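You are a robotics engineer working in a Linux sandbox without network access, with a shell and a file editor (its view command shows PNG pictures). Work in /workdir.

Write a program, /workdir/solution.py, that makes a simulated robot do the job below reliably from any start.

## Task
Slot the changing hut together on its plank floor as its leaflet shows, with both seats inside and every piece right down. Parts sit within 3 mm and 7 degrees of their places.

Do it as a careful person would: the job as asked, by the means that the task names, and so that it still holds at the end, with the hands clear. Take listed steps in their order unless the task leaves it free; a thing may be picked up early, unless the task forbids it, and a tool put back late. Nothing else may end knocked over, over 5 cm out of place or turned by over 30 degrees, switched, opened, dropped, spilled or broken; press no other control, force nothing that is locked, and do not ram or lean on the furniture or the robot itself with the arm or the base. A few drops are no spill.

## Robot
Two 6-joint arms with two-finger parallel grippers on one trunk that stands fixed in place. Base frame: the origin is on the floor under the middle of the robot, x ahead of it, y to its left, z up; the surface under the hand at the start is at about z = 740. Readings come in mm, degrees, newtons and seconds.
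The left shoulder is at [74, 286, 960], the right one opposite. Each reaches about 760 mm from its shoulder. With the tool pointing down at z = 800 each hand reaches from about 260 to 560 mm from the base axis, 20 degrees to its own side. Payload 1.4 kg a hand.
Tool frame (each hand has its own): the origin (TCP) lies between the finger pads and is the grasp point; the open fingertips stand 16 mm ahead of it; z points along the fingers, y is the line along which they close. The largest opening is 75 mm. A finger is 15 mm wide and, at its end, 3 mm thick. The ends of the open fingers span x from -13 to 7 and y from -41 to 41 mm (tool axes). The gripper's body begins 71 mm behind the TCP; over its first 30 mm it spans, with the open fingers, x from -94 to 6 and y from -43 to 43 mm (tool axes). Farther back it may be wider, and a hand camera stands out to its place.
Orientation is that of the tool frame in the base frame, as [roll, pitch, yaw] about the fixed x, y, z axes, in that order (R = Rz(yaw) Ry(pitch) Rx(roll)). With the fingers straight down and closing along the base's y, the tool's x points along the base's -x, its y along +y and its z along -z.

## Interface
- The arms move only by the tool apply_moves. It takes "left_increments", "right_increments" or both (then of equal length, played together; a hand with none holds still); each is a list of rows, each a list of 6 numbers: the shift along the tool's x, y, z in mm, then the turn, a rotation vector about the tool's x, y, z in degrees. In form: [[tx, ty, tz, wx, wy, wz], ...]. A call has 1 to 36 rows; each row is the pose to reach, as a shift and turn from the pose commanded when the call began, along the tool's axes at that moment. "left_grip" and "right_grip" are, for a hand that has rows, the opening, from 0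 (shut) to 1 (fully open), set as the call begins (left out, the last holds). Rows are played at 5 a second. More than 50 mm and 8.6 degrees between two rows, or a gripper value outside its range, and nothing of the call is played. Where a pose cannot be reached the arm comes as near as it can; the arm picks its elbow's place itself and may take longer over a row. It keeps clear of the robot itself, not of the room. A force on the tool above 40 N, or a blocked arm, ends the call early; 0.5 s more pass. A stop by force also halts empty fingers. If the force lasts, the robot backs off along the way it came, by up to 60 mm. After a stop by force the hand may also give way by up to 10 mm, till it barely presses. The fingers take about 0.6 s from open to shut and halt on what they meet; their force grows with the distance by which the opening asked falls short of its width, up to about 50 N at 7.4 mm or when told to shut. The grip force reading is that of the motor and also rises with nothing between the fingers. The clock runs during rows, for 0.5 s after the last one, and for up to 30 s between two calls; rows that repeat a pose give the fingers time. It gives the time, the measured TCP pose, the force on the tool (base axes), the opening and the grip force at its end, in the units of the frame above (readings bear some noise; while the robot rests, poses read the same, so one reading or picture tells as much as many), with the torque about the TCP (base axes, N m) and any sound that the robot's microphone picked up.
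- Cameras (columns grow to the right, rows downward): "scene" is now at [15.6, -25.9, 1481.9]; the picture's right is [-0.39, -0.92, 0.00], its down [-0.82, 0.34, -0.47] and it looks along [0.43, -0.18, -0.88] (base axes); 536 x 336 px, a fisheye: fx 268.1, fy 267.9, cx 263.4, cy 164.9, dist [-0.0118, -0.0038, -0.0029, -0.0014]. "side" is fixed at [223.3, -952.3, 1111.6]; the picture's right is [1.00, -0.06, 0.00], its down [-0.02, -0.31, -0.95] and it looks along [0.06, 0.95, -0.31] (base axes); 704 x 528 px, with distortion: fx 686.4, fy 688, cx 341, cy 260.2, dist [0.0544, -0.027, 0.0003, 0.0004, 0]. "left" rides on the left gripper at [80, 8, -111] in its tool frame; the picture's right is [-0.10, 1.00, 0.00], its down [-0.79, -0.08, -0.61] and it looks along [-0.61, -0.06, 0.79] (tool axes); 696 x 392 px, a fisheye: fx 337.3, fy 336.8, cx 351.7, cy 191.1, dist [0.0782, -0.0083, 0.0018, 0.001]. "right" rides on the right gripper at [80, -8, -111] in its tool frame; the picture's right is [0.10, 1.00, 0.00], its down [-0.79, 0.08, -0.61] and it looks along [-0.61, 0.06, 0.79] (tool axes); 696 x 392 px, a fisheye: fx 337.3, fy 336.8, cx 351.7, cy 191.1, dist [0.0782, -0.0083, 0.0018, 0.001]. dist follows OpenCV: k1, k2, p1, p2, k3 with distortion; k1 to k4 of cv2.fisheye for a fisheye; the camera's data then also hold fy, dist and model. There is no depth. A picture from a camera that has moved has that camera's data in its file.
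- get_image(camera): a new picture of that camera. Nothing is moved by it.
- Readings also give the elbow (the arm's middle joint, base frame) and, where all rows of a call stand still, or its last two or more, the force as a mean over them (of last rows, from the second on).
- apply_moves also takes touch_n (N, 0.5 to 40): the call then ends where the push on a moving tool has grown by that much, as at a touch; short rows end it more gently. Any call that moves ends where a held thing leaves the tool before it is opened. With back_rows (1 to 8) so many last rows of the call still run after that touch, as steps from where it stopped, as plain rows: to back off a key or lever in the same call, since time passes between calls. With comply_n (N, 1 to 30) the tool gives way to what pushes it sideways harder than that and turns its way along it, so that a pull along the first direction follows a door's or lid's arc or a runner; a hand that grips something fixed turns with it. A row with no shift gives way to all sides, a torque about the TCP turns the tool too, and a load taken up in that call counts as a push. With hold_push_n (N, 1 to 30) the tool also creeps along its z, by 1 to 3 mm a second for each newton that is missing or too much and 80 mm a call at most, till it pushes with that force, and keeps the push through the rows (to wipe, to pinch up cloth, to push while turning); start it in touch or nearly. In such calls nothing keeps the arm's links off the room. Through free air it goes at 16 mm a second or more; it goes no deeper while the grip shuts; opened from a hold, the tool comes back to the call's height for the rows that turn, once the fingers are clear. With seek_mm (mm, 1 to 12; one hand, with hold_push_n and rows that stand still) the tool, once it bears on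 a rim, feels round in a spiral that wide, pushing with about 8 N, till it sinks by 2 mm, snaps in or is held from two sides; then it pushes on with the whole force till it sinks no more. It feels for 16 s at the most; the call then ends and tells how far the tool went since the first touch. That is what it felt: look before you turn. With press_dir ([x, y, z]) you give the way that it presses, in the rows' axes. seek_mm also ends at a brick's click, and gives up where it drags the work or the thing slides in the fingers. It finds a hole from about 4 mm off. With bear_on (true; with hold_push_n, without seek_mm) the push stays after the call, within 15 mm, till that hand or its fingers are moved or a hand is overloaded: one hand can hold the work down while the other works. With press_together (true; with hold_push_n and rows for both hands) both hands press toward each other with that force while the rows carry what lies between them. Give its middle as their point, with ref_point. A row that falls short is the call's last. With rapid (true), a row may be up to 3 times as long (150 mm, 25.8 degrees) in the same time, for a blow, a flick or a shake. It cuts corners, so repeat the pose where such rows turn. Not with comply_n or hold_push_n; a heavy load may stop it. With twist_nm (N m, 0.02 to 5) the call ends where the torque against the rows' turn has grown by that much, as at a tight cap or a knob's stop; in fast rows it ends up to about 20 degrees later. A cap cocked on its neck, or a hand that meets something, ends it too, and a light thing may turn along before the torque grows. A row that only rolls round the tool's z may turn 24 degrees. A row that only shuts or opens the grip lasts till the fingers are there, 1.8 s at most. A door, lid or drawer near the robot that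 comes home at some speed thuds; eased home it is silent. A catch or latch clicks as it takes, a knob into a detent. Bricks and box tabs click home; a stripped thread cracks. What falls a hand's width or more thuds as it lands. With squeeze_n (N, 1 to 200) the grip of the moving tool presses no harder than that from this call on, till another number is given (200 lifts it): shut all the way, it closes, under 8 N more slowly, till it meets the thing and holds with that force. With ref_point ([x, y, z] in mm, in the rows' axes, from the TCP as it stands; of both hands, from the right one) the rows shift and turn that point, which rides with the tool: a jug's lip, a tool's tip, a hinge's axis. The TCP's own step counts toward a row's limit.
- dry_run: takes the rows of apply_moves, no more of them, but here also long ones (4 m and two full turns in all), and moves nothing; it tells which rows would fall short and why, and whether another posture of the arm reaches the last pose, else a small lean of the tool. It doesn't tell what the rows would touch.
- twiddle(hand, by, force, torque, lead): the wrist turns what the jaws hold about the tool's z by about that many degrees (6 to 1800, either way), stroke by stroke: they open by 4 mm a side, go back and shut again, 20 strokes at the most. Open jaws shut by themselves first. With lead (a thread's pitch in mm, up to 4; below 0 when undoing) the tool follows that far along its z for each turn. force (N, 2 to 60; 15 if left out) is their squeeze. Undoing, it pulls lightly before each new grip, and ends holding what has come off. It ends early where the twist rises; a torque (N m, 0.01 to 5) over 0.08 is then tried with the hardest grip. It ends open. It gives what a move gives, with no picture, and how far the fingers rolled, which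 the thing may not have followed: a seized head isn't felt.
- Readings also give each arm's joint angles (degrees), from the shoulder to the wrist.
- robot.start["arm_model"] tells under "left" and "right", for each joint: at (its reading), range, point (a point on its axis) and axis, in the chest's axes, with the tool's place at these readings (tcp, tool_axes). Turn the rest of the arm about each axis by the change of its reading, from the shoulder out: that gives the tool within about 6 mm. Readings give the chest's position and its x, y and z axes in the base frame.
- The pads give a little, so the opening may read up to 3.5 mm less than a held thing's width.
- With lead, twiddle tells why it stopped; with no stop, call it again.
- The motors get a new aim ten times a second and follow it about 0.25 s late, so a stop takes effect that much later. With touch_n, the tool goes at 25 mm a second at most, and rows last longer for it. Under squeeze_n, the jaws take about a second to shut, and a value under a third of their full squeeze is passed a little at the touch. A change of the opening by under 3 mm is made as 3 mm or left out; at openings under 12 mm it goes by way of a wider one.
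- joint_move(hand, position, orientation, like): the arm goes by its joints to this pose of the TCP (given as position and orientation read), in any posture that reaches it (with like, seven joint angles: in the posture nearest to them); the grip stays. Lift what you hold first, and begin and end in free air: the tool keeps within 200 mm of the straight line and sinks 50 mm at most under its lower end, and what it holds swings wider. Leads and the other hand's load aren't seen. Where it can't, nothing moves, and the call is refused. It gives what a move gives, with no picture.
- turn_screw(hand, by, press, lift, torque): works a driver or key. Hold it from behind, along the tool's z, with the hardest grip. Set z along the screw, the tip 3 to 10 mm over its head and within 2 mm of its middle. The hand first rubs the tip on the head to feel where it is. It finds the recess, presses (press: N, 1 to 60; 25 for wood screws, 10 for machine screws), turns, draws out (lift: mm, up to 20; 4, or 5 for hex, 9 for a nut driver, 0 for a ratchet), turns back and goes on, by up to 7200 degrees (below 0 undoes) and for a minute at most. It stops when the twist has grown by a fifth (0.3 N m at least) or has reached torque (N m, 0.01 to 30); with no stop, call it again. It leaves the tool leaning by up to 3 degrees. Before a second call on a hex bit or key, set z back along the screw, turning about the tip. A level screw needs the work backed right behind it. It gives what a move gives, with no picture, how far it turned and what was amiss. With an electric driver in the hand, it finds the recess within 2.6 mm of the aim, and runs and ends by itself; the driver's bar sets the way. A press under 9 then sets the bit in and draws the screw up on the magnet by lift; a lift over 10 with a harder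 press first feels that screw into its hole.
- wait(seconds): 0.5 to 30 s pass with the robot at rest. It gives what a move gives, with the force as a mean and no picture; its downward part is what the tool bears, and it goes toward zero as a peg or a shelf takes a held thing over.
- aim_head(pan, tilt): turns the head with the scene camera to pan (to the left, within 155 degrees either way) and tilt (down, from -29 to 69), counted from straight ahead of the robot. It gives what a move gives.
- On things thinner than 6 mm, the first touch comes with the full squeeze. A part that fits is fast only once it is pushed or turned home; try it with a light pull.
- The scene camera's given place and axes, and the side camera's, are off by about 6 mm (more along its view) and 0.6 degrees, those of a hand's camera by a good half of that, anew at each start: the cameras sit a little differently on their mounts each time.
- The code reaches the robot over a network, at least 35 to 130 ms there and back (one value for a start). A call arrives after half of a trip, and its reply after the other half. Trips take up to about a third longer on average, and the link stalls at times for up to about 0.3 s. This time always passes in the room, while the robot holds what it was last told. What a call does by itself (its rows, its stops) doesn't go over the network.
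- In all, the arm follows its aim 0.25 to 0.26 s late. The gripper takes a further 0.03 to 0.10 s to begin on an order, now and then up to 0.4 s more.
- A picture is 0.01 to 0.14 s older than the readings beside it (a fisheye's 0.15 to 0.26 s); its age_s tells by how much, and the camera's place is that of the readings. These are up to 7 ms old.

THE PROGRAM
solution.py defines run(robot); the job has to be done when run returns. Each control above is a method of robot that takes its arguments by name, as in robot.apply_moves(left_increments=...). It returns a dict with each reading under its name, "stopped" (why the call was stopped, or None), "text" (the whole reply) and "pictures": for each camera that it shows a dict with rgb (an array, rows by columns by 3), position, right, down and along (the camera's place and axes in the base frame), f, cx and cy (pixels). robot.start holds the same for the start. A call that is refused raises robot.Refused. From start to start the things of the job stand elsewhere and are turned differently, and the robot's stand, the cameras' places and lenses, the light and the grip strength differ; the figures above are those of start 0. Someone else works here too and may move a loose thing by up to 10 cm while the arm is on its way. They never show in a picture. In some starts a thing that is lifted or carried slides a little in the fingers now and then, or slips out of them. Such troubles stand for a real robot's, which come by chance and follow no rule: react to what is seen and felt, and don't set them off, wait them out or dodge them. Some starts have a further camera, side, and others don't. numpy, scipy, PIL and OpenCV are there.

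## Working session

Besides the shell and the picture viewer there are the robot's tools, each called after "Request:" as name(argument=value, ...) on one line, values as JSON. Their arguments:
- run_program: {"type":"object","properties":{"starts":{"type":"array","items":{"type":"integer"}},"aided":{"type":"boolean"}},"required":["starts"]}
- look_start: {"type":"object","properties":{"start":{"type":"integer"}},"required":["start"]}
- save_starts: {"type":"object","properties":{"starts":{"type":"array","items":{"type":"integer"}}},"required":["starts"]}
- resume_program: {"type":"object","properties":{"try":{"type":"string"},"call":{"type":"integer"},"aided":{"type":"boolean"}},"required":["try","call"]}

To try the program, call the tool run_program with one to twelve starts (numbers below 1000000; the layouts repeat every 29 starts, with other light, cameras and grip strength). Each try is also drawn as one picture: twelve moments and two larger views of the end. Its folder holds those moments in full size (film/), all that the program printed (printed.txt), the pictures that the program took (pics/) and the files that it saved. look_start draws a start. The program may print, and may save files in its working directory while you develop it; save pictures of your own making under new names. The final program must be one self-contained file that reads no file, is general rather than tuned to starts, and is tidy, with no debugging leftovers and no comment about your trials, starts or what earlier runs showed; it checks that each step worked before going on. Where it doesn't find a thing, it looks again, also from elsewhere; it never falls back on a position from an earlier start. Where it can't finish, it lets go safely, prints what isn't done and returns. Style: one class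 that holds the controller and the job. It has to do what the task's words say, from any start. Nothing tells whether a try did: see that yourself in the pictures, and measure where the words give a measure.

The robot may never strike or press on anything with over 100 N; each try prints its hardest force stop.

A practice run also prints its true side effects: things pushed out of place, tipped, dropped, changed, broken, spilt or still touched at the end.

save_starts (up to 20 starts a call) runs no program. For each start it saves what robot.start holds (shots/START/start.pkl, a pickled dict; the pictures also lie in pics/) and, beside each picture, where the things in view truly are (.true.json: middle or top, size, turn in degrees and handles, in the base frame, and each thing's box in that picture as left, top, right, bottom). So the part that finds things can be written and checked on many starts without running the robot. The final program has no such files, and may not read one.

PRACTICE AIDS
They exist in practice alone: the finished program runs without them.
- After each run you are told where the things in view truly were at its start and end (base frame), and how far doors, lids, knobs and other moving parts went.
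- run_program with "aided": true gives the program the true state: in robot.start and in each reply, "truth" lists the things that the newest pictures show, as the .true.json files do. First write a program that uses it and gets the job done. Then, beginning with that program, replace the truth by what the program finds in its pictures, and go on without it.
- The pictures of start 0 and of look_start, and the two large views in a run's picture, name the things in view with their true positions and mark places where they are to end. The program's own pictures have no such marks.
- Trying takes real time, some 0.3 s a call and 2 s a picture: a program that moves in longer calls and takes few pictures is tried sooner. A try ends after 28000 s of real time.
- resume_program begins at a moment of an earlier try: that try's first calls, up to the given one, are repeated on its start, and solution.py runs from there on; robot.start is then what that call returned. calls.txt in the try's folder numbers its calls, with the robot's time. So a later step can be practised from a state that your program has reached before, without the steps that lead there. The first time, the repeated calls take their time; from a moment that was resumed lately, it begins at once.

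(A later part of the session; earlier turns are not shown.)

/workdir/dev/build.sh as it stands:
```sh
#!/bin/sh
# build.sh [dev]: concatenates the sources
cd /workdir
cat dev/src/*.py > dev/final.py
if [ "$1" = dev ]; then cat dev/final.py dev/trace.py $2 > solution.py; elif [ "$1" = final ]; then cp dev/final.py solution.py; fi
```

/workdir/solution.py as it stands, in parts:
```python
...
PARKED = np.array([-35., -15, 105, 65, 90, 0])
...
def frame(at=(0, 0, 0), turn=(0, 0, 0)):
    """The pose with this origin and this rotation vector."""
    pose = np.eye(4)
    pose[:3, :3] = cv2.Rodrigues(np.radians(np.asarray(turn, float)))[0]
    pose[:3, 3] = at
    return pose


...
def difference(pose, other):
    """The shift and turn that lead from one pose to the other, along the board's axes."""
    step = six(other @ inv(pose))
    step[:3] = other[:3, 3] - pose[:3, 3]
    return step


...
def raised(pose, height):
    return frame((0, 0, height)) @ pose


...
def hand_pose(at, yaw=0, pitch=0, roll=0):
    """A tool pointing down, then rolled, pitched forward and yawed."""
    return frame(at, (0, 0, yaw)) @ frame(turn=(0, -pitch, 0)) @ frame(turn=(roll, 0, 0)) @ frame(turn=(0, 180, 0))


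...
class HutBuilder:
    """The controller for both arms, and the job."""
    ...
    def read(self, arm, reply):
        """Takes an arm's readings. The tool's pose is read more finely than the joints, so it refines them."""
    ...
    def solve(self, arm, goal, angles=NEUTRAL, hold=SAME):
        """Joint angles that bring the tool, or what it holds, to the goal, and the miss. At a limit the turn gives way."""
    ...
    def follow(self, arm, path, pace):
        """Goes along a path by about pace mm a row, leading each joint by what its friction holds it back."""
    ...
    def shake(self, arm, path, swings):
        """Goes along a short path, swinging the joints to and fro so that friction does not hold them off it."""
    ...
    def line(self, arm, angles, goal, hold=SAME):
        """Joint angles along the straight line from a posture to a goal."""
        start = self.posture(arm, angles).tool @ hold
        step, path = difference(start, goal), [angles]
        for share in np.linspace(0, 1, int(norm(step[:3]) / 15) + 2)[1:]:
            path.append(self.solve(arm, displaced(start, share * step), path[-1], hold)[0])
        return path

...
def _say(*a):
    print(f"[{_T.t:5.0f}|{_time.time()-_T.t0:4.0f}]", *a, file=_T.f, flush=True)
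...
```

```bash
cd /workdir; awk '/PLAN.* flag /{p=1} p' runs/018_start42/trace.txt | head -32 | cut -c13-250; sed -n 1,60p dev/vis.py
```

```text
 PLAN c387 flag left final=True cost 3.3 w6 from [-55.0 292.9  33.4] y90 p52 r0 to [ 30.1   0.1 160.3] y-90 p51 r-0 (1.2s)
     opening 42.0
   route right -> [-189.3 -434.3  280.3] y-26 p26 r-2 top 280 (0.1s)
   route left -> [-55.0 246.0  70.8] y85 p49 r1 top 283 (0.1s)
   look#339 c391 l 0.82/289,0.00/0,R0.00/0 [ 1.3  0.5  0.1  0.1  0.2 -0.5] | 0.96/47 moved [ 0.0 -0.2  0.1  0.0  0.5  0.2] togoal [-278.6  -85.1 -144.1   11.8   -0.1 -179.4]
     glide c392 e85 off [-1.8 -1.8 -2.5] F [-1.9  0.6 -0.2]
     shake c393 e85 off [-1.4 -0.6 -3.0] F [ 0.5  0.8 -1.1]
     shake c394 e85 off [-1.2 -0.8 -2.7] F [ 0.6 -0.7 -1.1]
   shut c395 gap 5.2
   shut c396 gap 4.7
     glide c398 e83 off [ 0.3 -0.1 -2.0] F [ 4.2 -1.1 -0.7] togoal [-280.2  -85.5 -118.1   11.5   -0.7 -179.5]
   route left -> [ 30.1   1.1 188.6] y-90 p51 r0 top 200 (0.4s)
   vantage [-160.2  -16.2  249.8] y55 p40 r0 (3.0s)
   look#351 c404 r 0.71/273,0.95/19,R0.78/204 [-0.3  1.8  2.2  0.3 -0.2 -0.2] l 0.82/97,0.00/0,R0.85/130 [ 6.1 -9.2 -3.6 -0.4 -0.6  0.3] | 0.95/77 inhand [-1.5 -0.1 -0.5  2.4  2.6  1.4] togoal [-11.7  -6.2  21.8  -0.3   2.6  -2.1]
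     glide c405 e41 off [-4.4  4.1 -3.8] F [-11.3   4.7  -2.6] togoal [-5.7 -5.1 14.0 -0.9  1.0  0.2]
     shake c406 e47 off [ 2.3  0.6 -2.3] F [-5.8  1.1 -2.1] togoal [-0.3  2.5 -6.3  0.3  0.1  0.0]
   look#354 c408 r 0.69/267,0.95/21,R0.61/195 [-1.2 -3.1 -2.9 -0.4  0.3  0.1] l? 0.81/69,0.00/0,R0.37/196 [-0.6  0.7  2.4 -0.1 -0.2 -0.3] | 0.76/38 inhand [-3.8  0.4 -1.9  0.1  0.1 -1.3] togoal [ 2.3  2.6 -2.9 -1.1 -0.1  0.9]
   centre
     shake c409 e48 off [ 4.0 -0.8 -1.8] F [ 2.6 -0.8 -0.4] togoal [ 0.9  4.3 -1.3  0.5 -0.0  0.2]
   look#356 c411 r 0.67/268,0.89/19,R0.74/195 [ 0.7 -0.8  1.7 -0.2 -0.2 -0.1] l 0.85/71,0.00/0,R0.49/189 [-0.5  1.8 -0.4  0.1  0.1 -0.1] | 0.73/51 inhand [ 2.8  0.0  2.4 -0.0 -1.8 -0.3] togoal [ 2.1  6.1 -4.2  0.3 -1.7  0.3]
     shake c412 e49 off [ 2.7 -0.7 -3.4] F [ 7.9 -1.9  0.7] togoal [-0.4 -0.8 -2.9  0.2 -0.2 -0.2]
   look#358 c414 r 0.68/260,1.00/15,R0.66/196 [-3.6 -8.1  4.7 -0.7  0.2  0.0] l? 0.83/76,0.00/0,R0.29/196 [-0.4 -0.2  0.9 -0.1  0.0  0.0] | 0.67/46 inhand [-2.2 -0.3 -0.3 -0.3 -1.8  0.6] togoal [ 2.7 -0.7 -1.0  0.9 -2.0 -0.3]
     shake c415 e45 off [ 2.0 -0.6  0.1] F [-0.8  0.3 -1.0] togoal [-2.2 -1.2  0.4  0.1 -0.3 -0.0]
   look#360 c417 r 0.68/265,1.00/14,R0.63/202 [-1.2 -0.8 -1.2 -0.0  0.2 -0.1] l? 0.81/77,1.00/4,R0.30/188 [ 0.4 -0.4  0.7 -0.0 -0.0 -0.1] | 0.78/51 inhand [-1.3  0.2 -3.3 -0.5  3.3 -0.8] togoal [-6.3 -1.8  2.5 -0.4  2.9  1.0]
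     shake c418 e48 off [ 2.7  1.0 -0.3] F [-4.7  1.3 -0.7] togoal [-1.9  0.3  0.1  0.3  0.4 -0.2]
   look#362 c420 r 0.63/263,0.93/15,R0.61/203 [-0.1  0.3 -0.6  0.0  0.1  0.0] l? 0.72/72,0.00/0,R0.19/194 [-1.1 -1.6  0.6 -0.1  0.0 -0.0] | 0.70/46 inhand [-1.1  0.1  1.0 -0.1 -0.3 -0.4] togoal [ 0.8 -1.3  1.0  0.1  0.1  0.2]
     shake c421 e47 off [ 1.6 -1.6 -0.4] F [-4.1  1.8 -0.8] togoal [ 0.6 -0.2  0.1  0.3 -0.2 -0.4]
   look#364 c423 r 0.66/259,1.00/13,R0.65/198 [-0.1  0.2 -0.3  0.1  0.0  0.0] l? 0.70/73,0.00/0,R0.23/202 [ 0.8 -1.8  2.2  0.0 -0.0 -0.1] | 0.66/44 inhand [-1.8  0.1 -2.9 -0.2  0.9 -0.2] togoal [-0.1 -2.1  1.1  0.1  0.7 -0.1]
     opening 42.0
     glide c426 e43 off [ 0.2  0.3 -4.5] F [-1.3 -0.2  0.1]
   look#368 c428 r 0.68/257,0.75/12 [ 1.0  1.2  0.9  0.1 -0.2 -0.0] l 0.73/67,1.00/1 [-0.7  3.6  2.5  0.4 -0.0 -0.1] | 0.51/362 moved [-0.1  0.2  0.2 -1.3 -0.3  0.6] togoal [   2.9    1.2  -48.4    5.4    2.1 -179.1]
   look#369 c430 r 0.70/256,0.62/13,R0.67/195 [-0.0  0.1  0.1  0.0 -0.0 -0.0] l? 0.70/79,1.00/4,R0.36/146 [ 0.0  0.0 -0.0  0.0  0.0  0.0] | 0.07/95 moved [0.0 0.0 0.0 0.0 0.0 0.0] togoal [-0.1 -1.0  1.2  0.1  0.7 -0.2]
# vis.py RUN look#[l|r][:x0,y0,x1,y1] ... : pictures of looks, re-fitted, beside the drawing
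import sys,os,pickle
os.environ['OMP_NUM_THREADS']='1'
exec(open('/workdir/dev/final.py').read())
np.set_printoptions(precision=1, suppress=True, linewidth=200, floatmode="fixed")
def load(run): return pickle.load(open(f'/workdir/runs/{run}/log.pkl','rb'))
def restore(L,i):
    e=L['log'][i]; pics=iter(L['pics'][e['pic']:])
    def get_image(camera):
        d,png=next(pics); return dict(pictures={camera:dict(d,rgb=cv2.imdecode(png,1))})
    b=HutBuilder(Record(start=L['start'],get_image=get_image)); s=e['state']
    b.base=b.beam.pose=s['base']
    old=len(s['parts'])<len(b.parts)
    for p,(pose,loose,*m) in zip(b.parts[old:],s['parts']):
        p.pose,p.loose=pose,loose; p.seen=m[0] if m else pose is not None
        if m: p.goals=m[1]
    e=dict(e,part=[i+old for i in e['part']])
    for a,d in zip(b.arms,s['arms']):
        vars(a).update(d); a.part=b.parts[d['part'][0]+old] if d['part'] else None
    return b,e
def relook(L,i):
    b,e=restore(L,i)
    arms=[b.arms[n=='right'] for n in e['arms']]
    return b,b.look(arms,b.parts[e['part'][0]] if e['part'] else None,e['spread'],e['improve'])
if __name__=='__main__':
    L=load(sys.argv[1]); rows=[]; both='-d' in sys.argv
    for a in [x for x in sys.argv[2:] if x[0]!='-']:
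        a,_,crop=a.partition(':'); cam=a[-1]; i=int(a[:-1])
        if both:
            b,views=relook(L,i); v=[v for v in views if v.camera[0]==cam][0]; ims=[v.rgb,v.drawing]
        else:
            e=L['log'][i]; ims=[cv2.imdecode(L['pics'][e['pic']+[n[0] for n in e['arms']].index(cam)][1],1)]
        for im in ims:
            if crop: x0,y0,x1,y1=map(int,crop.split(',')); im=cv2.resize(im[y0:y1,x0:x1],(696,392),interpolation=cv2.INTER_CUBIC)
            im=im.copy(); cv2.putText(im,a,(4,14),0,.5,(255,255,0)); rows.append(im)
    if len(rows)%2: rows.append(rows[0]*0)
    cv2.imwrite('/tmp/v.png',np.vstack([np.hstack(rows[i:i+2]) for i in range(0,len(rows),2)])[...,::-1])
```

```bash
cd /workdir; ls runs/018_start47 runs/018_start47/film | head -40; cat dev/sum.py; for r in 016_start33 016_start38 016_start40 016_start54 018_start47 018_start59; do echo "== $r"; awk '/PLAN.* flag /{p=1} p' runs/$r/trace.txt | grep -E "look#|PLAN" | head -9 | sed -e 's/^.\{12\}//' -e 's/look#\([0-9]*\) c[0-9]* .*|/#\1/' | cut -c1-150; done
```

```text
runs/018_start47:
calls.txt
film
film.png
log.pkl
pics
printed.txt
solution.py
trace.txt

runs/018_start47/film:
00_0s.png
01_52s.png
02_92s.png
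03_140s.png
04_206s.png
05_294s.png
06_369s.png
07_538s.png
08_743s.png
09_924s.png
10_1088s.png
11_1208s.png
# sum.py NNN: one line per piece for each run of a batch
import sys,glob,re
for d in sorted(glob.glob(f'/workdir/runs/{sys.argv[1]}_start*')):
    if len(sys.argv)>2 and d.split('start')[1] not in sys.argv[2:]: continue
    out=[];cur='';last=None
    for l in open(d+'/trace.txt'):
        t=l[l.index(']')+1:].strip()
        if t.startswith('PLAN'): w=t.split(); cur+=' '+('r' if ' right ' in t else 'l')+('' if 'final=True' in t else '*'); name=w[2]
        elif t.startswith('shake') and 'togoal' in t: cur+='s'
        elif t.startswith('TROUBLE'):
            m=t.split(': ',1)[1][-22:]
            cur+='!' if m==last else f'[{m}]'; last=m
        elif t.startswith(('DONE','FAILED')):
            cur=re.sub(r'( [lr]\*?s*!)\1+',r'\1..',cur)
            out.append(('' if t[0]=='D' else 'FAIL ')+t.split()[1][:5]+cur); cur='';last=None
    print(d.split('/')[-1],'|'.join(out),'|',cur[:80])
== 016_start33
 PLAN c540 flag left final=True cost 0.7 w6 from [-55.0 292.7  23.4] y90 p26 r0 to [ 29.1   2.8 150.4] y-92 p30 r0 (0.6s)
   #459 1.00/46 moved [ 0.1 -0.2  0.2  0.4  4.2  0.3] togoal [-284.8  -92.1 -126.7   12.7   -0.4 -177.6]
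   #469 0.84/62 inhand [ 0.4  0.4 -3.0  0.6 -1.5 -0.3] togoal [-4.2 -0.6 30.6 -1.0 -1.3  0.8]
   #472 0.77/47 inhand [ 1.8 -0.0 -0.5  0.2 -1.4 -0.1] togoal [-0.2  0.2  0.4 -0.0 -1.7  0.1]
   #476 0.85/381 moved [-1.0  0.5  0.8 -0.1 -0.4  0.1] togoal [  -0.0    0.1  -48.5   -0.1    0.3 -179.9]
   #477 0.96/72 moved [ 0.4 -0.5 -1.4  1.0  6.0 -0.6] togoal [-0.8  0.4 -1.5  1.0  4.3 -0.5]
== 016_start38
 PLAN c410 flag left final=True cost 0.7 w6 from [-55.0 292.7  23.4] y90 p26 r0 to [ 29.5   1.8 151.9] y-90 p30 r-0 (0.7s)
   #356 1.00/46 moved [ 0.0 -0.4  0.1 -3.9  2.7  1.5] togoal [-288.5  -83.4 -128.3   10.4    6.0 -178.1]
   #367 0.73/78 inhand [ 3.3  0.0 -5.5  0.3 -5.5  0.3] togoal [-2.5 -1.4 25.8 -0.9 -4.1  0.3]
   #370 0.65/55 inhand [ 0.2  0.1  0.6 -0.1  1.6  0.1] togoal [ 0.4  1.2  1.1  0.9  0.6 -0.0]
   #374 0.84/414 moved [-0.5 -0.7 -0.6 -0.1 -0.6  0.3] togoal [  -0.2    0.1  -48.5   -0.4    0.2 -179.8]
   #375 0.99/80 moved [-0.1 -0.8 -2.5 -0.1  4.8 -1.2] togoal [-1.1 -0.0 -0.4  0.8  5.4 -1.2]
== 016_start40
 PLAN c362 flag left final=True cost 0.0 w6 from [-55.0 292.7  23.4] y90 p16 r0 to [ 29.4  -0.1 151.2] y-90 p20 r0 (0.1s)
   #312 0.93/41 moved [-0.0  0.0  0.0  0.0 -0.4  0.1] togoal [-289.9  -85.0 -127.7    5.6   -0.0 -179.7]
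   #322 0.60/52 inhand [-0.2  0.2 -2.9  0.9 -0.7  1.2] togoal [-3.7 -1.6 32.9 -0.7 -0.2 -0.6]
   #325 0.31/32 inhand [ 0.0  0.0 -0.0  0.0  0.0  0.0] togoal [ 1.2  0.3  1.0  0.3 -0.1  0.1]
   #326 0.35/31 inhand [ 0.0  0.0 -0.0  0.0  0.0  0.0] togoal [ 1.3  0.3  1.0  0.3 -0.1  0.1]
   #330 0.92/379 moved [ 0.0  0.1 -0.1  0.1 -0.5 -0.1] togoal [  -0.1    0.1  -48.5   -0.2    0.2 -179.9]
   #331 0.99/70 moved [-1.3 -0.2 -2.9  0.8  4.2  0.2] togoal [-0.5  0.2 -1.5  1.1  4.1  0.3]
== 016_start54
 PLAN c501 flag left final=True cost 0.7 w6 from [-55.0 292.7  23.4] y90 p26 r0 to [ 32.3   2.3 151.3] y-90 p30 r-0 (0.4s)
   #424 1.00/41 moved [ 0.1 -0.2  0.2  0.2  4.2  0.4] togoal [-287.7  -87.2 -127.6   12.9   -0.3 -179.2]
   #434 0.84/55 inhand [-0.1  0.3 -2.7  1.1 -1.9  1.0] togoal [-1.3  0.1 31.2 -0.8 -1.5 -0.7]
   #437 0.65/34 inhand [ 0.4 -0.1 -1.0  0.5 -1.6 -0.5] togoal [ 1.5  0.3  0.7 -0.3 -2.0  0.3]
   #441 0.88/417 moved [ 0.0 -0.4  0.2 -0.1 -0.3  0.1] togoal [  -0.1    0.2  -48.5   -0.2    0.4 -179.9]
   #442 0.97/76 moved [-1.6  0.4 -1.7  2.3  6.3 -1.8] togoal [-0.2  0.5 -1.0  2.0  4.3 -1.5]
== 018_start47
 PLAN c386 flag left final=True cost 3.0 w6 from [-55.0 292.9  33.4] y90 p46 r0 to [ 29.8   0.8 160.3] y-90 p47 r-0 (2.7s)
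   #337 0.93/45 moved [ 0.0 -0.1  0.1  0.3  0.5  0.1] togoal [-278.1  -84.3 -144.1   11.8   -0.5 -179.6]
   #349 0.90/73 inhand [-1.5  0.2 -0.5  1.5  0.9  1.5] togoal [-8.3 -1.2 24.4 -0.3  1.2 -1.2]
   #352 0.88/50 inhand [-0.1  0.1  0.1  1.0 -0.9  0.7] togoal [ 2.9  0.4 -0.0  0.4 -1.6 -1.3]
   #354 0.77/60 inhand [ 2.3  0.3 -2.5  0.7 -0.7  0.4] togoal [-0.2 -0.1 -0.2 -0.4 -1.3 -0.9]
   #358 0.89/344 moved [-2.3 -0.2  0.0  0.3 -0.3  0.0] togoal [   3.1   -0.0  -48.4    5.7   -0.1 -179.7]
   #359 0.87/94 moved [0.7 0.2 0.3 0.1 3.1 2.6] togoal [-2.3  0.1 -0.1 -0.2  1.7  1.7]
 PLAN c418 roof right final=True cost 2.3 w14 from [ 30.2   0.5 125.5] y90 p45 r0 to [ 30.5   2.8 127.0] y90 p45 r-0 (2.3s)
   #364 0.94/203 moved [ 0.0  0.0  0.3 -0.0  0.5 -0.3] togoal [-2.4  0.3 -1.2  0.0  0.7 -0.1]
== 018_start59
 PLAN c371 flag left final=True cost 2.3 w6 from [-55.0 292.3  23.4] y90 p52 r0 to [ 30.0  -1.0 149.9] y-90 p51 r0 (1.5s)
   #326 0.96/48 moved [ 0.0 -0.3  0.0 -0.0  1.6 -0.3] togoal [-280.1  -85.8 -143.8  -13.5   -0.1  179.4]
   #338 0.86/63 inhand [-0.9 -0.4 -1.7  1.5  2.0  0.5] togoal [-8.9 -5.8 13.5 -2.0  2.2 -1.2]
   #343 0.81/43 inhand [ 1.9  0.0 -2.1 -0.3 -2.1 -0.0] togoal [ 1.6  0.6 -0.6  0.2 -2.7  0.1]
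   #345 0.67/49 inhand [ 0.7  0.2 -0.8 -0.4 -2.1 -0.6] togoal [ 0.7  0.5 -1.0 -0.2 -2.6  0.5]
   #349 0.87/368 moved [ 3.0 -0.1 -0.4 -0.2  0.7  0.6] togoal [  2.7  -0.3 -48.4  -0.3  -3.2   0.6]
   #350 0.96/95 moved [-0.2  0.1  0.2  0.4  5.4  1.8] togoal [-2.4 -0.1 -0.8  0.1  2.6  2.2]
 PLAN c405 roof right final=True cost 2.3 w14 from [ 30.0  -2.5 124.5] y-90 p-25 r-0 to [ 30.4   1.8 127.0] y-90 p-25 r0 (3.3s)
   #355 0.97/258 moved [ 0.1  0.7  1.2  0.3 -0.2 -0.4] togoal [ 4.1 -0.2 -1.3 -0.0  0.1  0.2]
```

```bash
cd /workdir; cat > dev/e11.py <<'EOF'

def dev_run(b):
    for arm in b.arms:
        b.follow(arm, list(np.linspace(arm.aim, PARKED, 20)), 28)
    left, right = b.arms
    rng = np.random.default_rng(0)
    tip = frame((0, 0, 30))
    for arm, at, yaw, pitch in ((left, (470, -30, 965), -90, 50), (left, (515, -30, 965), -90, 50), (left, (515, -70, 965), -90, 65), (right, (540, -30, 965), 90, 50), (right, (380, -100, 950), 0, 10)):
        goal = b.base @ hand_pose(at, yaw, pitch)
        q, miss = b.solve(arm, goal)
        up = b.solve(arm, raised(goal, 30), q)[0]
        b.follow(arm, list(np.linspace(arm.aim, up, 20)), 28)
        _say(arm.name, at, "q", q, "miss", miss)
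        for trial in range(4):
            off = lambda g: difference(g @ tip, arm.tool @ tip)[:3]
            b.follow(arm, b.line(arm, arm.aim, frame((*rng.normal(0, 7, 2), 12)) @ goal), 8)
            b.follow(arm, b.line(arm, arm.aim, goal), 8)
            s = f"  glide {off(goal)}"
            bias = np.zeros(6)
            for i in range(4):
                if i: bias = bias + .8 * (q - arm.angles)
                HutBuilder_shake(b, arm, [arm.aim, q + bias], 2 if trial % 2 else 1)
                s += f" {off(goal)}"
            for down in 8, 18:
                low = raised(goal, -down)
                HutBuilder_shake(b, arm, [arm.aim, b.solve(arm, low, q)[0] + bias], 2 if trial % 2 else 1)
                s += f" | {off(low)}"
            _say(s)
        b.follow(arm, [arm.aim] + list(np.linspace(up, PARKED, 20)), 28)

HutBuilder_shake = HutBuilder.shake.__closure__[[c.cell_contents.__name__ if callable(c.cell_contents) else '' for c in HutBuilder.shake.__closure__].index('shake')].cell_contents
EOF
dev/build.sh dev dev/e11.py; python3 -c "exec(open('solution.py').read())"
```

```text
(no output)
```

Request:
run_program(starts=[42,67])

```text
start 42: the program ran to its end; ended at 578 s after 172 calls; force stops 0; side effects: none; picture: runs/020_start42/film.png
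truly, at the start (base frame, mm): cabin seat middle [369.0, -163.0, 760.0], turned 146.0 degrees; cabin seat middle [365.0, -305.0, 760.0], turned -90.0 degrees; striped gable middle [570.0, 140.0, 809.0], turned 0.0 degrees; striped gable middle [570.0, 190.0, 809.0], turned 0.0 degrees; striped gable middle [570.0, 240.0, 809.0], turned 0.0 degrees; plain cabin wall middle [625.0, -275.0, 787.0], turned -90.0 degrees; doorway wall middle [578.0, -275.0, 787.0], turned -90.0 degrees; pink cabin door middle [455.0, 140.0, 783.0], turned 0.0 degrees; purple cabin door middle [455.0, 190.0, 783.0], turned 0.0 degrees; picket fence middle [375.0, 150.0, 772.0], turned -90.0 degrees; picket fence middle [375.0, 240.0, 772.0], turned -90.0 degrees; cabin roof middle [472.0, -275.0, 776.0], turned -90.0 degrees; pennant flag middle [455.0, 275.0, 779.0], turned 90.0 degrees; plank floor middle [510.0, -30.0, 754.0], turned -90.0 degrees; hut work board middle [490.0, -30.0, 750.0], turned -90.0 degrees
truly, at the end (base frame, mm): cabin seat middle [369.0, -163.0, 760.0], turned 146.0 degrees; cabin seat middle [365.0, -305.0, 760.0], turned -90.0 degrees; striped gable middle [570.0, 140.0, 809.0], turned 0.0 degrees; striped gable middle [570.0, 190.0, 809.0], turned 0.0 degrees; striped gable middle [570.0, 240.0, 809.0], turned 0.0 degrees; plain cabin wall middle [625.0, -275.0, 787.0], turned -90.0 degrees; doorway wall middle [578.0, -275.0, 787.0], turned -90.0 degrees; pink cabin door middle [455.0, 140.0, 783.0], turned 0.0 degrees; purple cabin door middle [455.0, 190.0, 783.0], turned 0.0 degrees; picket fence middle [375.0, 150.0, 772.0], turned -90.0 degrees; picket fence middle [375.0, 240.0, 772.0], turned -90.0 degrees; cabin roof middle [472.0, -275.0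, 776.0], turned -90.0 degrees; pennant flag middle [455.0, 275.0, 779.0], turned 90.0 degrees

start 67: the program ran to its end; ended at 578 s after 172 calls; force stops 0; side effects: none; picture: runs/020_start67/film.png
truly, at the start (base frame, mm): cabin seat middle [213.0, -257.0, 749.0], turned 82.0 degrees; cabin seat middle [235.0, -408.0, 760.0], turned -16.0 degrees; striped gable middle [470.0, 90.0, 809.0], turned 0.0 degrees; striped gable middle [470.0, 140.0, 809.0], turned 0.0 degrees; striped gable middle [470.0, 190.0, 809.0], turned 0.0 degrees; plain cabin wall middle [525.0, -325.0, 787.0], turned -90.0 degrees; doorway wall middle [478.0, -325.0, 787.0], turned -90.0 degrees; pink cabin door middle [355.0, 90.0, 783.0], turned 0.0 degrees; purple cabin door middle [355.0, 140.0, 783.0], turned 0.0 degrees; picket fence middle [275.0, 100.0, 772.0], turned -90.0 degrees; picket fence middle [275.0, 190.0, 772.0], turned -90.0 degrees; cabin roof middle [372.0, -325.0, 776.0], turned -90.0 degrees; pennant flag middle [355.0, 225.0, 779.0], turned 90.0 degrees; plank floor middle [410.0, -80.0, 754.0], turned -90.0 degrees; hut work board middle [390.0, -80.0, 750.0], turned -90.0 degrees; changing hut leaflet middle [676.0, -84.0, 873.0], turned -87.0 degrees
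truly, at the end (base frame, mm): cabin seat middle [213.0, -257.0, 749.0], turned 82.0 degrees; cabin seat middle [235.0, -408.0, 760.0], turned -16.0 degrees; striped gable middle [470.0, 90.0, 809.0], turned 0.0 degrees; striped gable middle [470.0, 140.0, 809.0], turned 0.0 degrees; striped gable middle [470.0, 190.0, 809.0], turned 0.0 degrees; plain cabin wall middle [525.0, -325.0, 787.0], turned -90.0 degrees; doorway wall middle [478.0, -325.0, 787.0], turned -90.0 degrees; pink cabin door middle [355.0, 90.0, 783.0], turned 0.0 degrees; purple cabin door middle [355.0, 140.0, 783.0], turned 0.0 degrees; picket fence middle [275.0, 100.0, 772.0], turned -90.0 degrees; picket fence middle [275.0, 190.0, 772.0], turned -90.0 degrees; cabin roof middle [372.0, -325.0, 776.0], turned -90.0 degrees; pennant flag middle [355.0, 225.0, 779.0], turned 90.0 degrees; tower staircase middle [525.0, -600.0, 775.0], turned -90.0 degrees; slide tower middle [525.0, -680.0, 781.0], turned -90.0 degrees
```

```bash
cd /workdir; cut -c13- runs/020_start42/trace.txt; cut -c13- runs/020_start67/trace.txt
```

```text
 left (470, -30, 965) q [ 29.4  37.6  66.1  46.0  48.1 -48.8] miss [ 0.0 -0.0  0.0  0.0  0.0 -0.0]
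   glide [-0.3  1.5 -3.1] [ 0.5 -0.4 -1.3] [ 0.4  0.5 -1.4] [-1.1 -0.2 -0.2] [1.7 0.0 1.2] | [ 1.0 -0.2 -1.2] | [0.5 0.0 1.0]
   glide [-0.7  1.9 -4.9] [ 0.2  0.7 -4.2] [-0.1 -0.5 -1.2] [-0.5  1.1  0.1] [ 1.3 -1.3  2.3] | [ 1.0 -1.1  2.6] | [ 1.2 -1.2  2.6]
   glide [-0.2 -0.2 -2.4] [ 0.6 -0.5 -2.1] [-1.0  0.5 -1.8] [-0.8  0.8 -1.3] [-1.2  0.4  0.4] | [ 2.0 -0.2  2.8] | [ 2.2 -0.8  4.6]
   glide [-0.3  0.8 -4.3] [ 0.0  0.7 -4.0] [ 0.2  0.4 -0.4] [-0.3 -0.5  1.6] [-0.9  0.9 -1.1] | [ 0.3 -0.8  0.6] | [ 0.9 -0.4 -1.8]
 left (515, -30, 965) q [ 26.9  51.8  41.1  58.8  46.9 -51.7] miss [ 0.0 -0.0  0.0  0.0  0.0 -0.0]
   glide [0.2 0.8 4.3] [ 0.0 -0.9 -2.0] [ 0.3  0.6 -0.0] [ 0.0 -0.2 -2.0] [ 0.6 -0.4 -0.0] | [ 0.3 -0.3  0.9] | [ 0.8 -0.7  1.5]
   glide [-0.9  0.5 -4.4] [-0.1 -0.4 -3.2] [ 0.4  1.4 -2.3] [-1.7  0.1 -1.1] [ 0.7 -0.2 -0.4] | [ 1.6  0.3 -0.0] | [ 2.6 -1.9  0.5]
   glide [-0.9  0.7 -2.8] [1.1 0.3 1.5] [ 0.2 -0.5 -1.5] [-1.7  1.0 -4.8] [ 0.4 -1.4  0.3] | [-1.3  0.2 -2.5] | [-1.2  0.4 -1.9]
   glide [-0.0  0.4 -2.0] [-0.3  0.7 -3.1] [0.9 0.8 1.2] [-0.3 -0.6 -0.9] [ 0.6 -0.8 -1.1] | [-0.9  0.6 -4.0] | [ 0.1 -0.4  0.9]
 left (515, -70, 965) q [ 27.6  45.9  61.5  27.8  36.6 -39.0] miss [ 0.0 -0.0  0.0  0.0  0.0 -0.0]
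   glide [-0.9 -0.2 -3.4] [-0.8  0.1 -5.1] [-0.3  0.7 -1.7] [0.9 0.0 0.7] [-0.9  0.6 -0.4] | [ 0.3 -1.2  0.4] | [ 0.0 -0.8  2.6]
   glide [ 0.7  0.6 -2.9] [-0.1  1.0 -5.5] [ 1.9 -1.0  2.5] [ 0.0  0.8 -0.6] [-0.4  0.3 -2.8] | [ 0.3 -1.5  2.4] | [-1.8 -0.1 -0.2]
   glide [-0.1  0.7 -2.8] [-0.1  1.3 -4.0] [ 0.1 -0.2  0.0] [ 1.1 -0.4 -0.6] [-0.8  0.7  1.5] | [ 0.4 -0.2 -0.4] | [1.0 0.2 3.9]
   glide [-2.2  1.2 -4.4] [ 0.5  1.3 -3.4] [ 1.1  0.4 -1.8] [-0.7 -0.0 -1.1] [-1.3 -0.2 -0.2] | [ 0.7 -1.7  3.5] | [-1.6  0.3 -0.5]
 right (540, -30, 965) q [ 19.6  55.9  32.6  69.7  43.8 -61.0] miss [ 0.0  0.0  0.0 -0.0  0.0  0.0]
   glide [ -1.4  -2.9 -10.6] [-0.9 -1.1 -8.3] [0.6 0.3 1.9] [2.6 0.6 6.9] [-2.9  0.2 -2.9] | [-1.1  0.7 -1.6] | [-2.5  0.1 -5.8]
   glide [ 1.3 -0.4  1.3] [1.5 0.8 3.0] [-0.8  0.9 -3.4] [ 0.2 -1.0  2.2] [ 0.2  0.2 -3.6] | [ 1.0  0.3 -4.0] | [-1.3 -0.8 -0.2]
   glide [-0.8 -0.6 -0.4] [-1.1 -0.9 -7.6] [3.3 0.7 6.9] [-0.7 -0.1 -0.4] [-2.0  0.1  0.1] | [-0.2  0.4 -5.4] | [-2.3 -0.0 -0.8]
   glide [-0.1 -0.1 -1.4] [ 0.1 -0.3 -1.4] [-0.7  0.7 -2.7] [2.0 0.9 3.1] [-0.4 -0.4 -2.8] | [-1.4 -1.4 -1.6] | [-2.6 -2.3 -3.9]
 right (380, -100, 950) q [30.9 23.8 81.6 66.0 95.1 30.5] miss [ 0.0  0.0  0.0 -0.0  0.0 -0.0]
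   glide [-0.9 -0.0 -1.4] [-1.6 -0.9 -3.0] [1.2 1.1 1.8] [-1.0 -1.3 -1.5] [ 0.1 -0.7 -0.6] | [-0.6 -0.2  0.4] | [-0.1 -0.8 -0.3]
   glide [-0.1 -1.3 -1.7] [-1.0 -0.4 -2.1] [-0.5  0.3 -0.4] [ 1.2 -0.0  1.8] [-0.0 -1.3 -1.8] | [ 0.2  0.3 -0.4] | [-0.7 -0.4 -1.3]
   glide [ 0.1 -1.4 -1.3] [-1.7 -0.7 -1.2] [ 0.5  0.5 -1.7] [ 0.0 -0.1  2.4] [ 0.4  0.4 -1.5] | [-0.3 -0.4 -1.5] | [-0.9 -0.3 -1.5]
   glide [ 0.1 -0.9 -2.4] [-1.2 -1.5 -1.7] [ 0.4  0.1 -0.9] [-0.2  1.3  0.7] [ 0.0 -0.6 -0.1] | [-0.8 -0.9 -1.4] | [ 0.1 -0.7 -0.4]
 END rss 232
 left (470, -30, 965) q [ 29.4  37.6  66.1  46.0  48.1 -48.8] miss [ 0.0 -0.0  0.0  0.0  0.0 -0.0]
   glide [-0.2  0.8 -6.5] [ 3.2 -1.5  1.4] [-3.7  1.0 -5.8] [ 4.0 -0.6  6.8] [-3.1  0.8 -7.1] | [-1.7  0.6 -2.9] | [-2.8  0.2 -2.2]
   glide [ 1.1  0.8 -5.4] [-1.5  0.5 -5.2] [ 3.3 -0.5  3.7] [ 0.6 -0.8  2.5] [-2.4  0.5 -4.6] | [-2.7  0.4 -4.1] | [-1.5  0.5 -2.3]
   glide [ 0.6  0.8 -0.2] [ 0.7  0.1 -3.9] [ 1.3 -1.2  3.5] [-1.0  0.5 -1.9] [-1.5  1.1  0.7] | [-2.7  1.5 -1.2] | [-2.3  0.8 -1.8]
   glide [-1.0 -0.5 -4.7] [-1.6 -0.4 -4.8] [1.5 1.0 2.8] [-0.4  0.7 -1.9] [-0.8  0.8 -0.8] | [ 0.4 -0.9 -2.2] | [ 1.9 -2.3  4.7]
 left (515, -30, 965) q [ 26.9  51.9  41.0  58.8  46.9 -51.7] miss [ 0.0 -0.0  0.0  0.0  0.0 -0.0]
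   glide [ -0.1  -0.3 -10.9] [-1.5  0.5 -7.1] [ 1.7 -0.5  4.9] [0.8 0.5 1.7] [-0.2  0.1 -7.6] | [ 0.3 -0.9  2.1] | [-0.4 -0.7 -1.3]
   glide [ 0.0 -0.6 -2.8] [ 3.0 -1.2  4.1] [ -4.2   1.8 -10.0] [ 0.4 -0.8 -2.8] [0.6 0.6 7.5] | [ 3.0 -0.0  2.9] | [0.6 0.8 4.0]
   glide [1.3 0.6 2.2] [-1.1  0.5 -1.3] [ 1.0 -0.2  2.3] [-1.2  0.1 -5.6] [ 2.0 -0.1 -1.7] | [ 3.5 -0.0  3.1] | [ 1.1 -0.7  2.3]
   glide [ 0.8 -0.1  1.1] [ 1.5 -2.0 -1.1] [0.3 1.3 2.5] [ 0.6 -0.2  3.5] [ -2.4   0.8 -10.3] | [-3.0  0.2 -5.7] | [ -2.4   1.2 -10.4]
 left (515, -70, 965) q [ 27.6  46.0  61.4  27.8  36.6 -39.0] miss [ 0.0 -0.0  0.0  0.0  0.0 -0.0]
   glide [-1.5  1.6 -6.2] [-1.6  0.8 -3.8] [1.7 0.9 0.0] [-0.6  0.7 -2.4] [ 1.6 -2.3  1.7] | [-0.0 -0.8  0.1] | [-0.4 -1.3  0.4]
   glide [ 1.9  0.4 -1.9] [-0.8  1.0 -2.1] [-0.5 -0.3 -4.8] [1.4 0.6 1.0] [-0.2 -0.0  2.8] | [-0.2 -0.3  1.2] | [-0.2 -0.8  1.8]
   glide [-0.1  0.5 -0.3] [0.0 0.6 0.2] [ 0.6 -0.5 -6.4] [0.4 0.4 1.5] [-1.4  0.5 -2.9] | [-2.1  0.9  0.9] | [-1.3 -0.1  3.6]
   glide [-0.6  0.3 -2.0] [ 2.5 -0.3  3.0] [-2.1  0.8 -7.4] [ 0.0  0.6 -0.6] [-1.5  0.9 -0.5] | [ 1.2 -2.1  7.0] | [ 2.6 -0.3  5.5]
 right (540, -30, 965) q [ 19.6  55.9  32.6  69.7  43.8 -61.0] miss [ 0.0  0.0  0.0 -0.0  0.0  0.0]
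   glide [-0.7 -2.6 -8.7] [ -0.8  -1.0 -11.8] [3.6 1.1 9.2] [-5.3 -1.5 -0.8] [2.4 1.4 4.7] | [ 0.5 -0.1 -8.4] | [ 5.8  0.5 12.2]
   glide [-0.2  0.2 -1.1] [-0.8 -0.8 -9.8] [ 1.1  0.3 12.7] [ 2.0  0.9 -3.7] [-2.9 -1.9 -5.9] | [-1.3 -1.8 -0.7] | [ 2.3  0.1 -0.7]
   glide [ -2.3  -0.7 -11.6] [ -3.2  -1.4 -16.8] [ 3.5  0.6 10.2] [0.2 0.7 1.0] [3.6 0.4 7.1] | [-0.4 -1.5  1.5] | [-0.0 -0.3  0.9]
   glide [ -2.3  -0.8 -15.4] [-1.7  0.1 -5.1] [ 1.3 -0.4 -1.2] [1.9 0.5 5.3] [ 1.4 -1.0 11.3] | [-2.0 -0.6 -8.1] | [-3.8 -1.2 -4.1]
 right (380, -100, 950) q [30.9 23.8 81.6 66.0 95.1 30.5] miss [ 0.0  0.0  0.0 -0.0  0.0 -0.0]
   glide [-0.9  0.5  0.3] [-2.7 -1.5 -4.2] [1.8 1.0 2.9] [-0.1  0.7 -0.2] [-0.2  0.3  0.2] | [-0.8 -0.8 -0.3] | [ 0.6 -0.9 -1.6]
   glide [-1.0 -0.5 -2.7] [-0.0  0.5 -2.5] [ 0.4  0.0 -0.9] [1.2 1.5 2.8] [-2.3 -1.4 -1.8] | [-3.2 -3.4 -3.1] | [-2.4 -2.2 -1.3]
   glide [-0.8 -0.8 -0.1] [-0.5  0.2 -3.5] [ 0.9 -0.5  2.0] [-1.6 -0.9 -2.3] [2.1 1.7 1.9] | [1.7 1.2 4.5] | [-0.1  0.1  1.5]
   glide [-0.8  0.3 -2.3] [-0.6  0.2 -4.4] [-3.2 -2.1 -0.6] [2.5 2.1 3.5] [ 0.4 -0.2  0.3] | [-2.2 -1.5 -4.3] | [-0.6 -0.9 -2.4]
 END rss 232
```

```bash
cd /workdir; cat > dev/e12.py <<'EOF'

def dev_run(b):
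    for arm in b.arms:
        b.follow(arm, list(np.linspace(arm.aim, PARKED, 20)), 28)
    left, right = b.arms
    rng = np.random.default_rng(0)
    tip = frame((0, 0, 30))
    for arm, at, yaw, pitch in ((left, (470, -30, 945), -90, 50), (left, (515, -30, 945), -90, 50), (left, (515, -70, 945), -90, 65), (left, (390, 20, 945), -90, 30), (right, (380, -100, 930), 0, 10)):
        goal = b.base @ hand_pose(at, yaw, pitch)
        q, miss = b.solve(arm, goal)
        up = b.solve(arm, raised(goal, 40), q)[0]
        b.follow(arm, list(np.linspace(arm.aim, up, 20)), 28)
        _say(arm.name, at, "q", q, "miss", miss)
        off = lambda g: difference(g @ tip, arm.tool @ tip)[:3]
        for pace, length in (8, 20), (3, 20), (8, 35), (14, 35):
            s = f"  pace {pace:2d}/{length}"
            for trial in range(5):
                if trial in (0, 3):
                    b.follow(arm, b.line(arm, arm.aim, frame((*rng.normal(0, 7, 2), length)) @ goal), 8)
                    s += " |"
                b.follow(arm, b.line(arm, arm.aim, raised(goal, length)), 8)
                b.follow(arm, b.line(arm, arm.aim, goal), pace)
                s += f" {off(goal)}"
            _say(s)
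        b.follow(arm, [arm.aim] + list(np.linspace(up, PARKED, 20)), 28)
EOF
dev/build.sh dev dev/e12.py; python3 -c "exec(open('solution.py').read())"
```

```text
(no output)
```

Request:
run_program(starts=[34,67])

```text
start 34: the program ran to its end; ended at 601 s after 252 calls; force stops 0; side effects: none; picture: runs/021_start34/film.png
truly, at the start (base frame, mm): cabin seat middle [219.0, -224.0, 760.0], turned -148.0 degrees; cabin seat middle [215.0, -405.0, 760.0], turned -90.0 degrees; striped gable middle [420.0, 40.0, 809.0], turned 0.0 degrees; striped gable middle [420.0, 90.0, 809.0], turned 0.0 degrees; striped gable middle [420.0, 140.0, 809.0], turned 0.0 degrees; plain cabin wall middle [475.0, -375.0, 787.0], turned -90.0 degrees; doorway wall middle [428.0, -375.0, 787.0], turned -90.0 degrees; pink cabin door middle [305.0, 40.0, 783.0], turned 0.0 degrees; purple cabin door middle [305.0, 90.0, 783.0], turned 0.0 degrees; picket fence middle [225.0, 50.0, 772.0], turned -90.0 degrees; picket fence middle [225.0, 140.0, 772.0], turned -90.0 degrees; cabin roof middle [322.0, -375.0, 776.0], turned -90.0 degrees; pennant flag middle [305.0, 175.0, 779.0], turned 90.0 degrees; plank floor middle [360.0, -130.0, 754.0], turned -90.0 degrees; hut work board middle [340.0, -130.0, 750.0], turned -90.0 degrees; changing hut leaflet middle [667.0, -202.0, 873.0], turned -79.0 degrees
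truly, at the end (base frame, mm): cabin seat middle [219.0, -224.0, 760.0], turned -148.0 degrees; cabin seat middle [215.0, -405.0, 760.0], turned -90.0 degrees; striped gable middle [420.0, 40.0, 809.0], turned 0.0 degrees; striped gable middle [420.0, 90.0, 809.0], turned 0.0 degrees; striped gable middle [420.0, 140.0, 809.0], turned 0.0 degrees; plain cabin wall middle [475.0, -375.0, 787.0], turned -90.0 degrees; doorway wall middle [428.0, -375.0, 787.0], turned -90.0 degrees; pink cabin door middle [305.0, 40.0, 783.0], turned 0.0 degrees; purple cabin door middle [305.0, 90.0, 783.0], turned 0.0 degrees; picket fence middle [225.0, 50.0, 772.0], turned -90.0 degrees; picket fence middle [225.0, 140.0, 772.0], turned -90.0 degrees; cabin roof middle [322.0, -375.0, 776.0], turned -90.0 degrees; pennant flag middle [305.0, 175.0, 779.0], turned 90.0 degrees; tower staircase middle [475.0, -650.0, 775.0], turned -90.0 degrees; plank floor middle [360.0, -130.0, 754.0], turned -90.0 degrees; slide tower middle [475.0, -730.0, 781.0], turned -90.0 degrees

start 67: the program ran to its end; ended at 583 s after 252 calls; force stops 0; side effects: none; picture: runs/021_start67/film.png
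truly, at the start (base frame, mm): cabin seat middle [213.0, -257.0, 749.0], turned 82.0 degrees; cabin seat middle [235.0, -408.0, 760.0], turned -16.0 degrees; striped gable middle [470.0, 90.0, 809.0], turned 0.0 degrees; striped gable middle [470.0, 140.0, 809.0], turned 0.0 degrees; striped gable middle [470.0, 190.0, 809.0], turned 0.0 degrees; plain cabin wall middle [525.0, -325.0, 787.0], turned -90.0 degrees; doorway wall middle [478.0, -325.0, 787.0], turned -90.0 degrees; pink cabin door middle [355.0, 90.0, 783.0], turned 0.0 degrees; purple cabin door middle [355.0, 140.0, 783.0], turned 0.0 degrees; picket fence middle [275.0, 100.0, 772.0], turned -90.0 degrees; picket fence middle [275.0, 190.0, 772.0], turned -90.0 degrees; cabin roof middle [372.0, -325.0, 776.0], turned -90.0 degrees; pennant flag middle [355.0, 225.0, 779.0], turned 90.0 degrees; plank floor middle [410.0, -80.0, 754.0], turned -90.0 degrees; hut work board middle [390.0, -80.0, 750.0], turned -90.0 degrees; changing hut leaflet middle [676.0, -84.0, 873.0], turned -87.0 degrees
truly, at the end (base frame, mm): cabin seat middle [213.0, -257.0, 749.0], turned 82.0 degrees; cabin seat middle [235.0, -408.0, 760.0], turned -16.0 degrees; striped gable middle [470.0, 90.0, 809.0], turned 0.0 degrees; striped gable middle [470.0, 140.0, 809.0], turned 0.0 degrees; striped gable middle [470.0, 190.0, 809.0], turned 0.0 degrees; plain cabin wall middle [525.0, -325.0, 787.0], turned -90.0 degrees; doorway wall middle [478.0, -325.0, 787.0], turned -90.0 degrees; pink cabin door middle [355.0, 90.0, 783.0], turned 0.0 degrees; purple cabin door middle [355.0, 140.0, 783.0], turned 0.0 degrees; picket fence middle [275.0, 100.0, 772.0], turned -90.0 degrees; picket fence middle [275.0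, 190.0, 772.0], turned -90.0 degrees; cabin roof middle [372.0, -325.0, 776.0], turned -90.0 degrees; pennant flag middle [355.0, 225.0, 779.0], turned 90.0 degrees; tower staircase middle [525.0, -600.0, 775.0], turned -90.0 degrees; slide tower middle [525.0, -680.0, 781.0], turned -90.0 degrees
```

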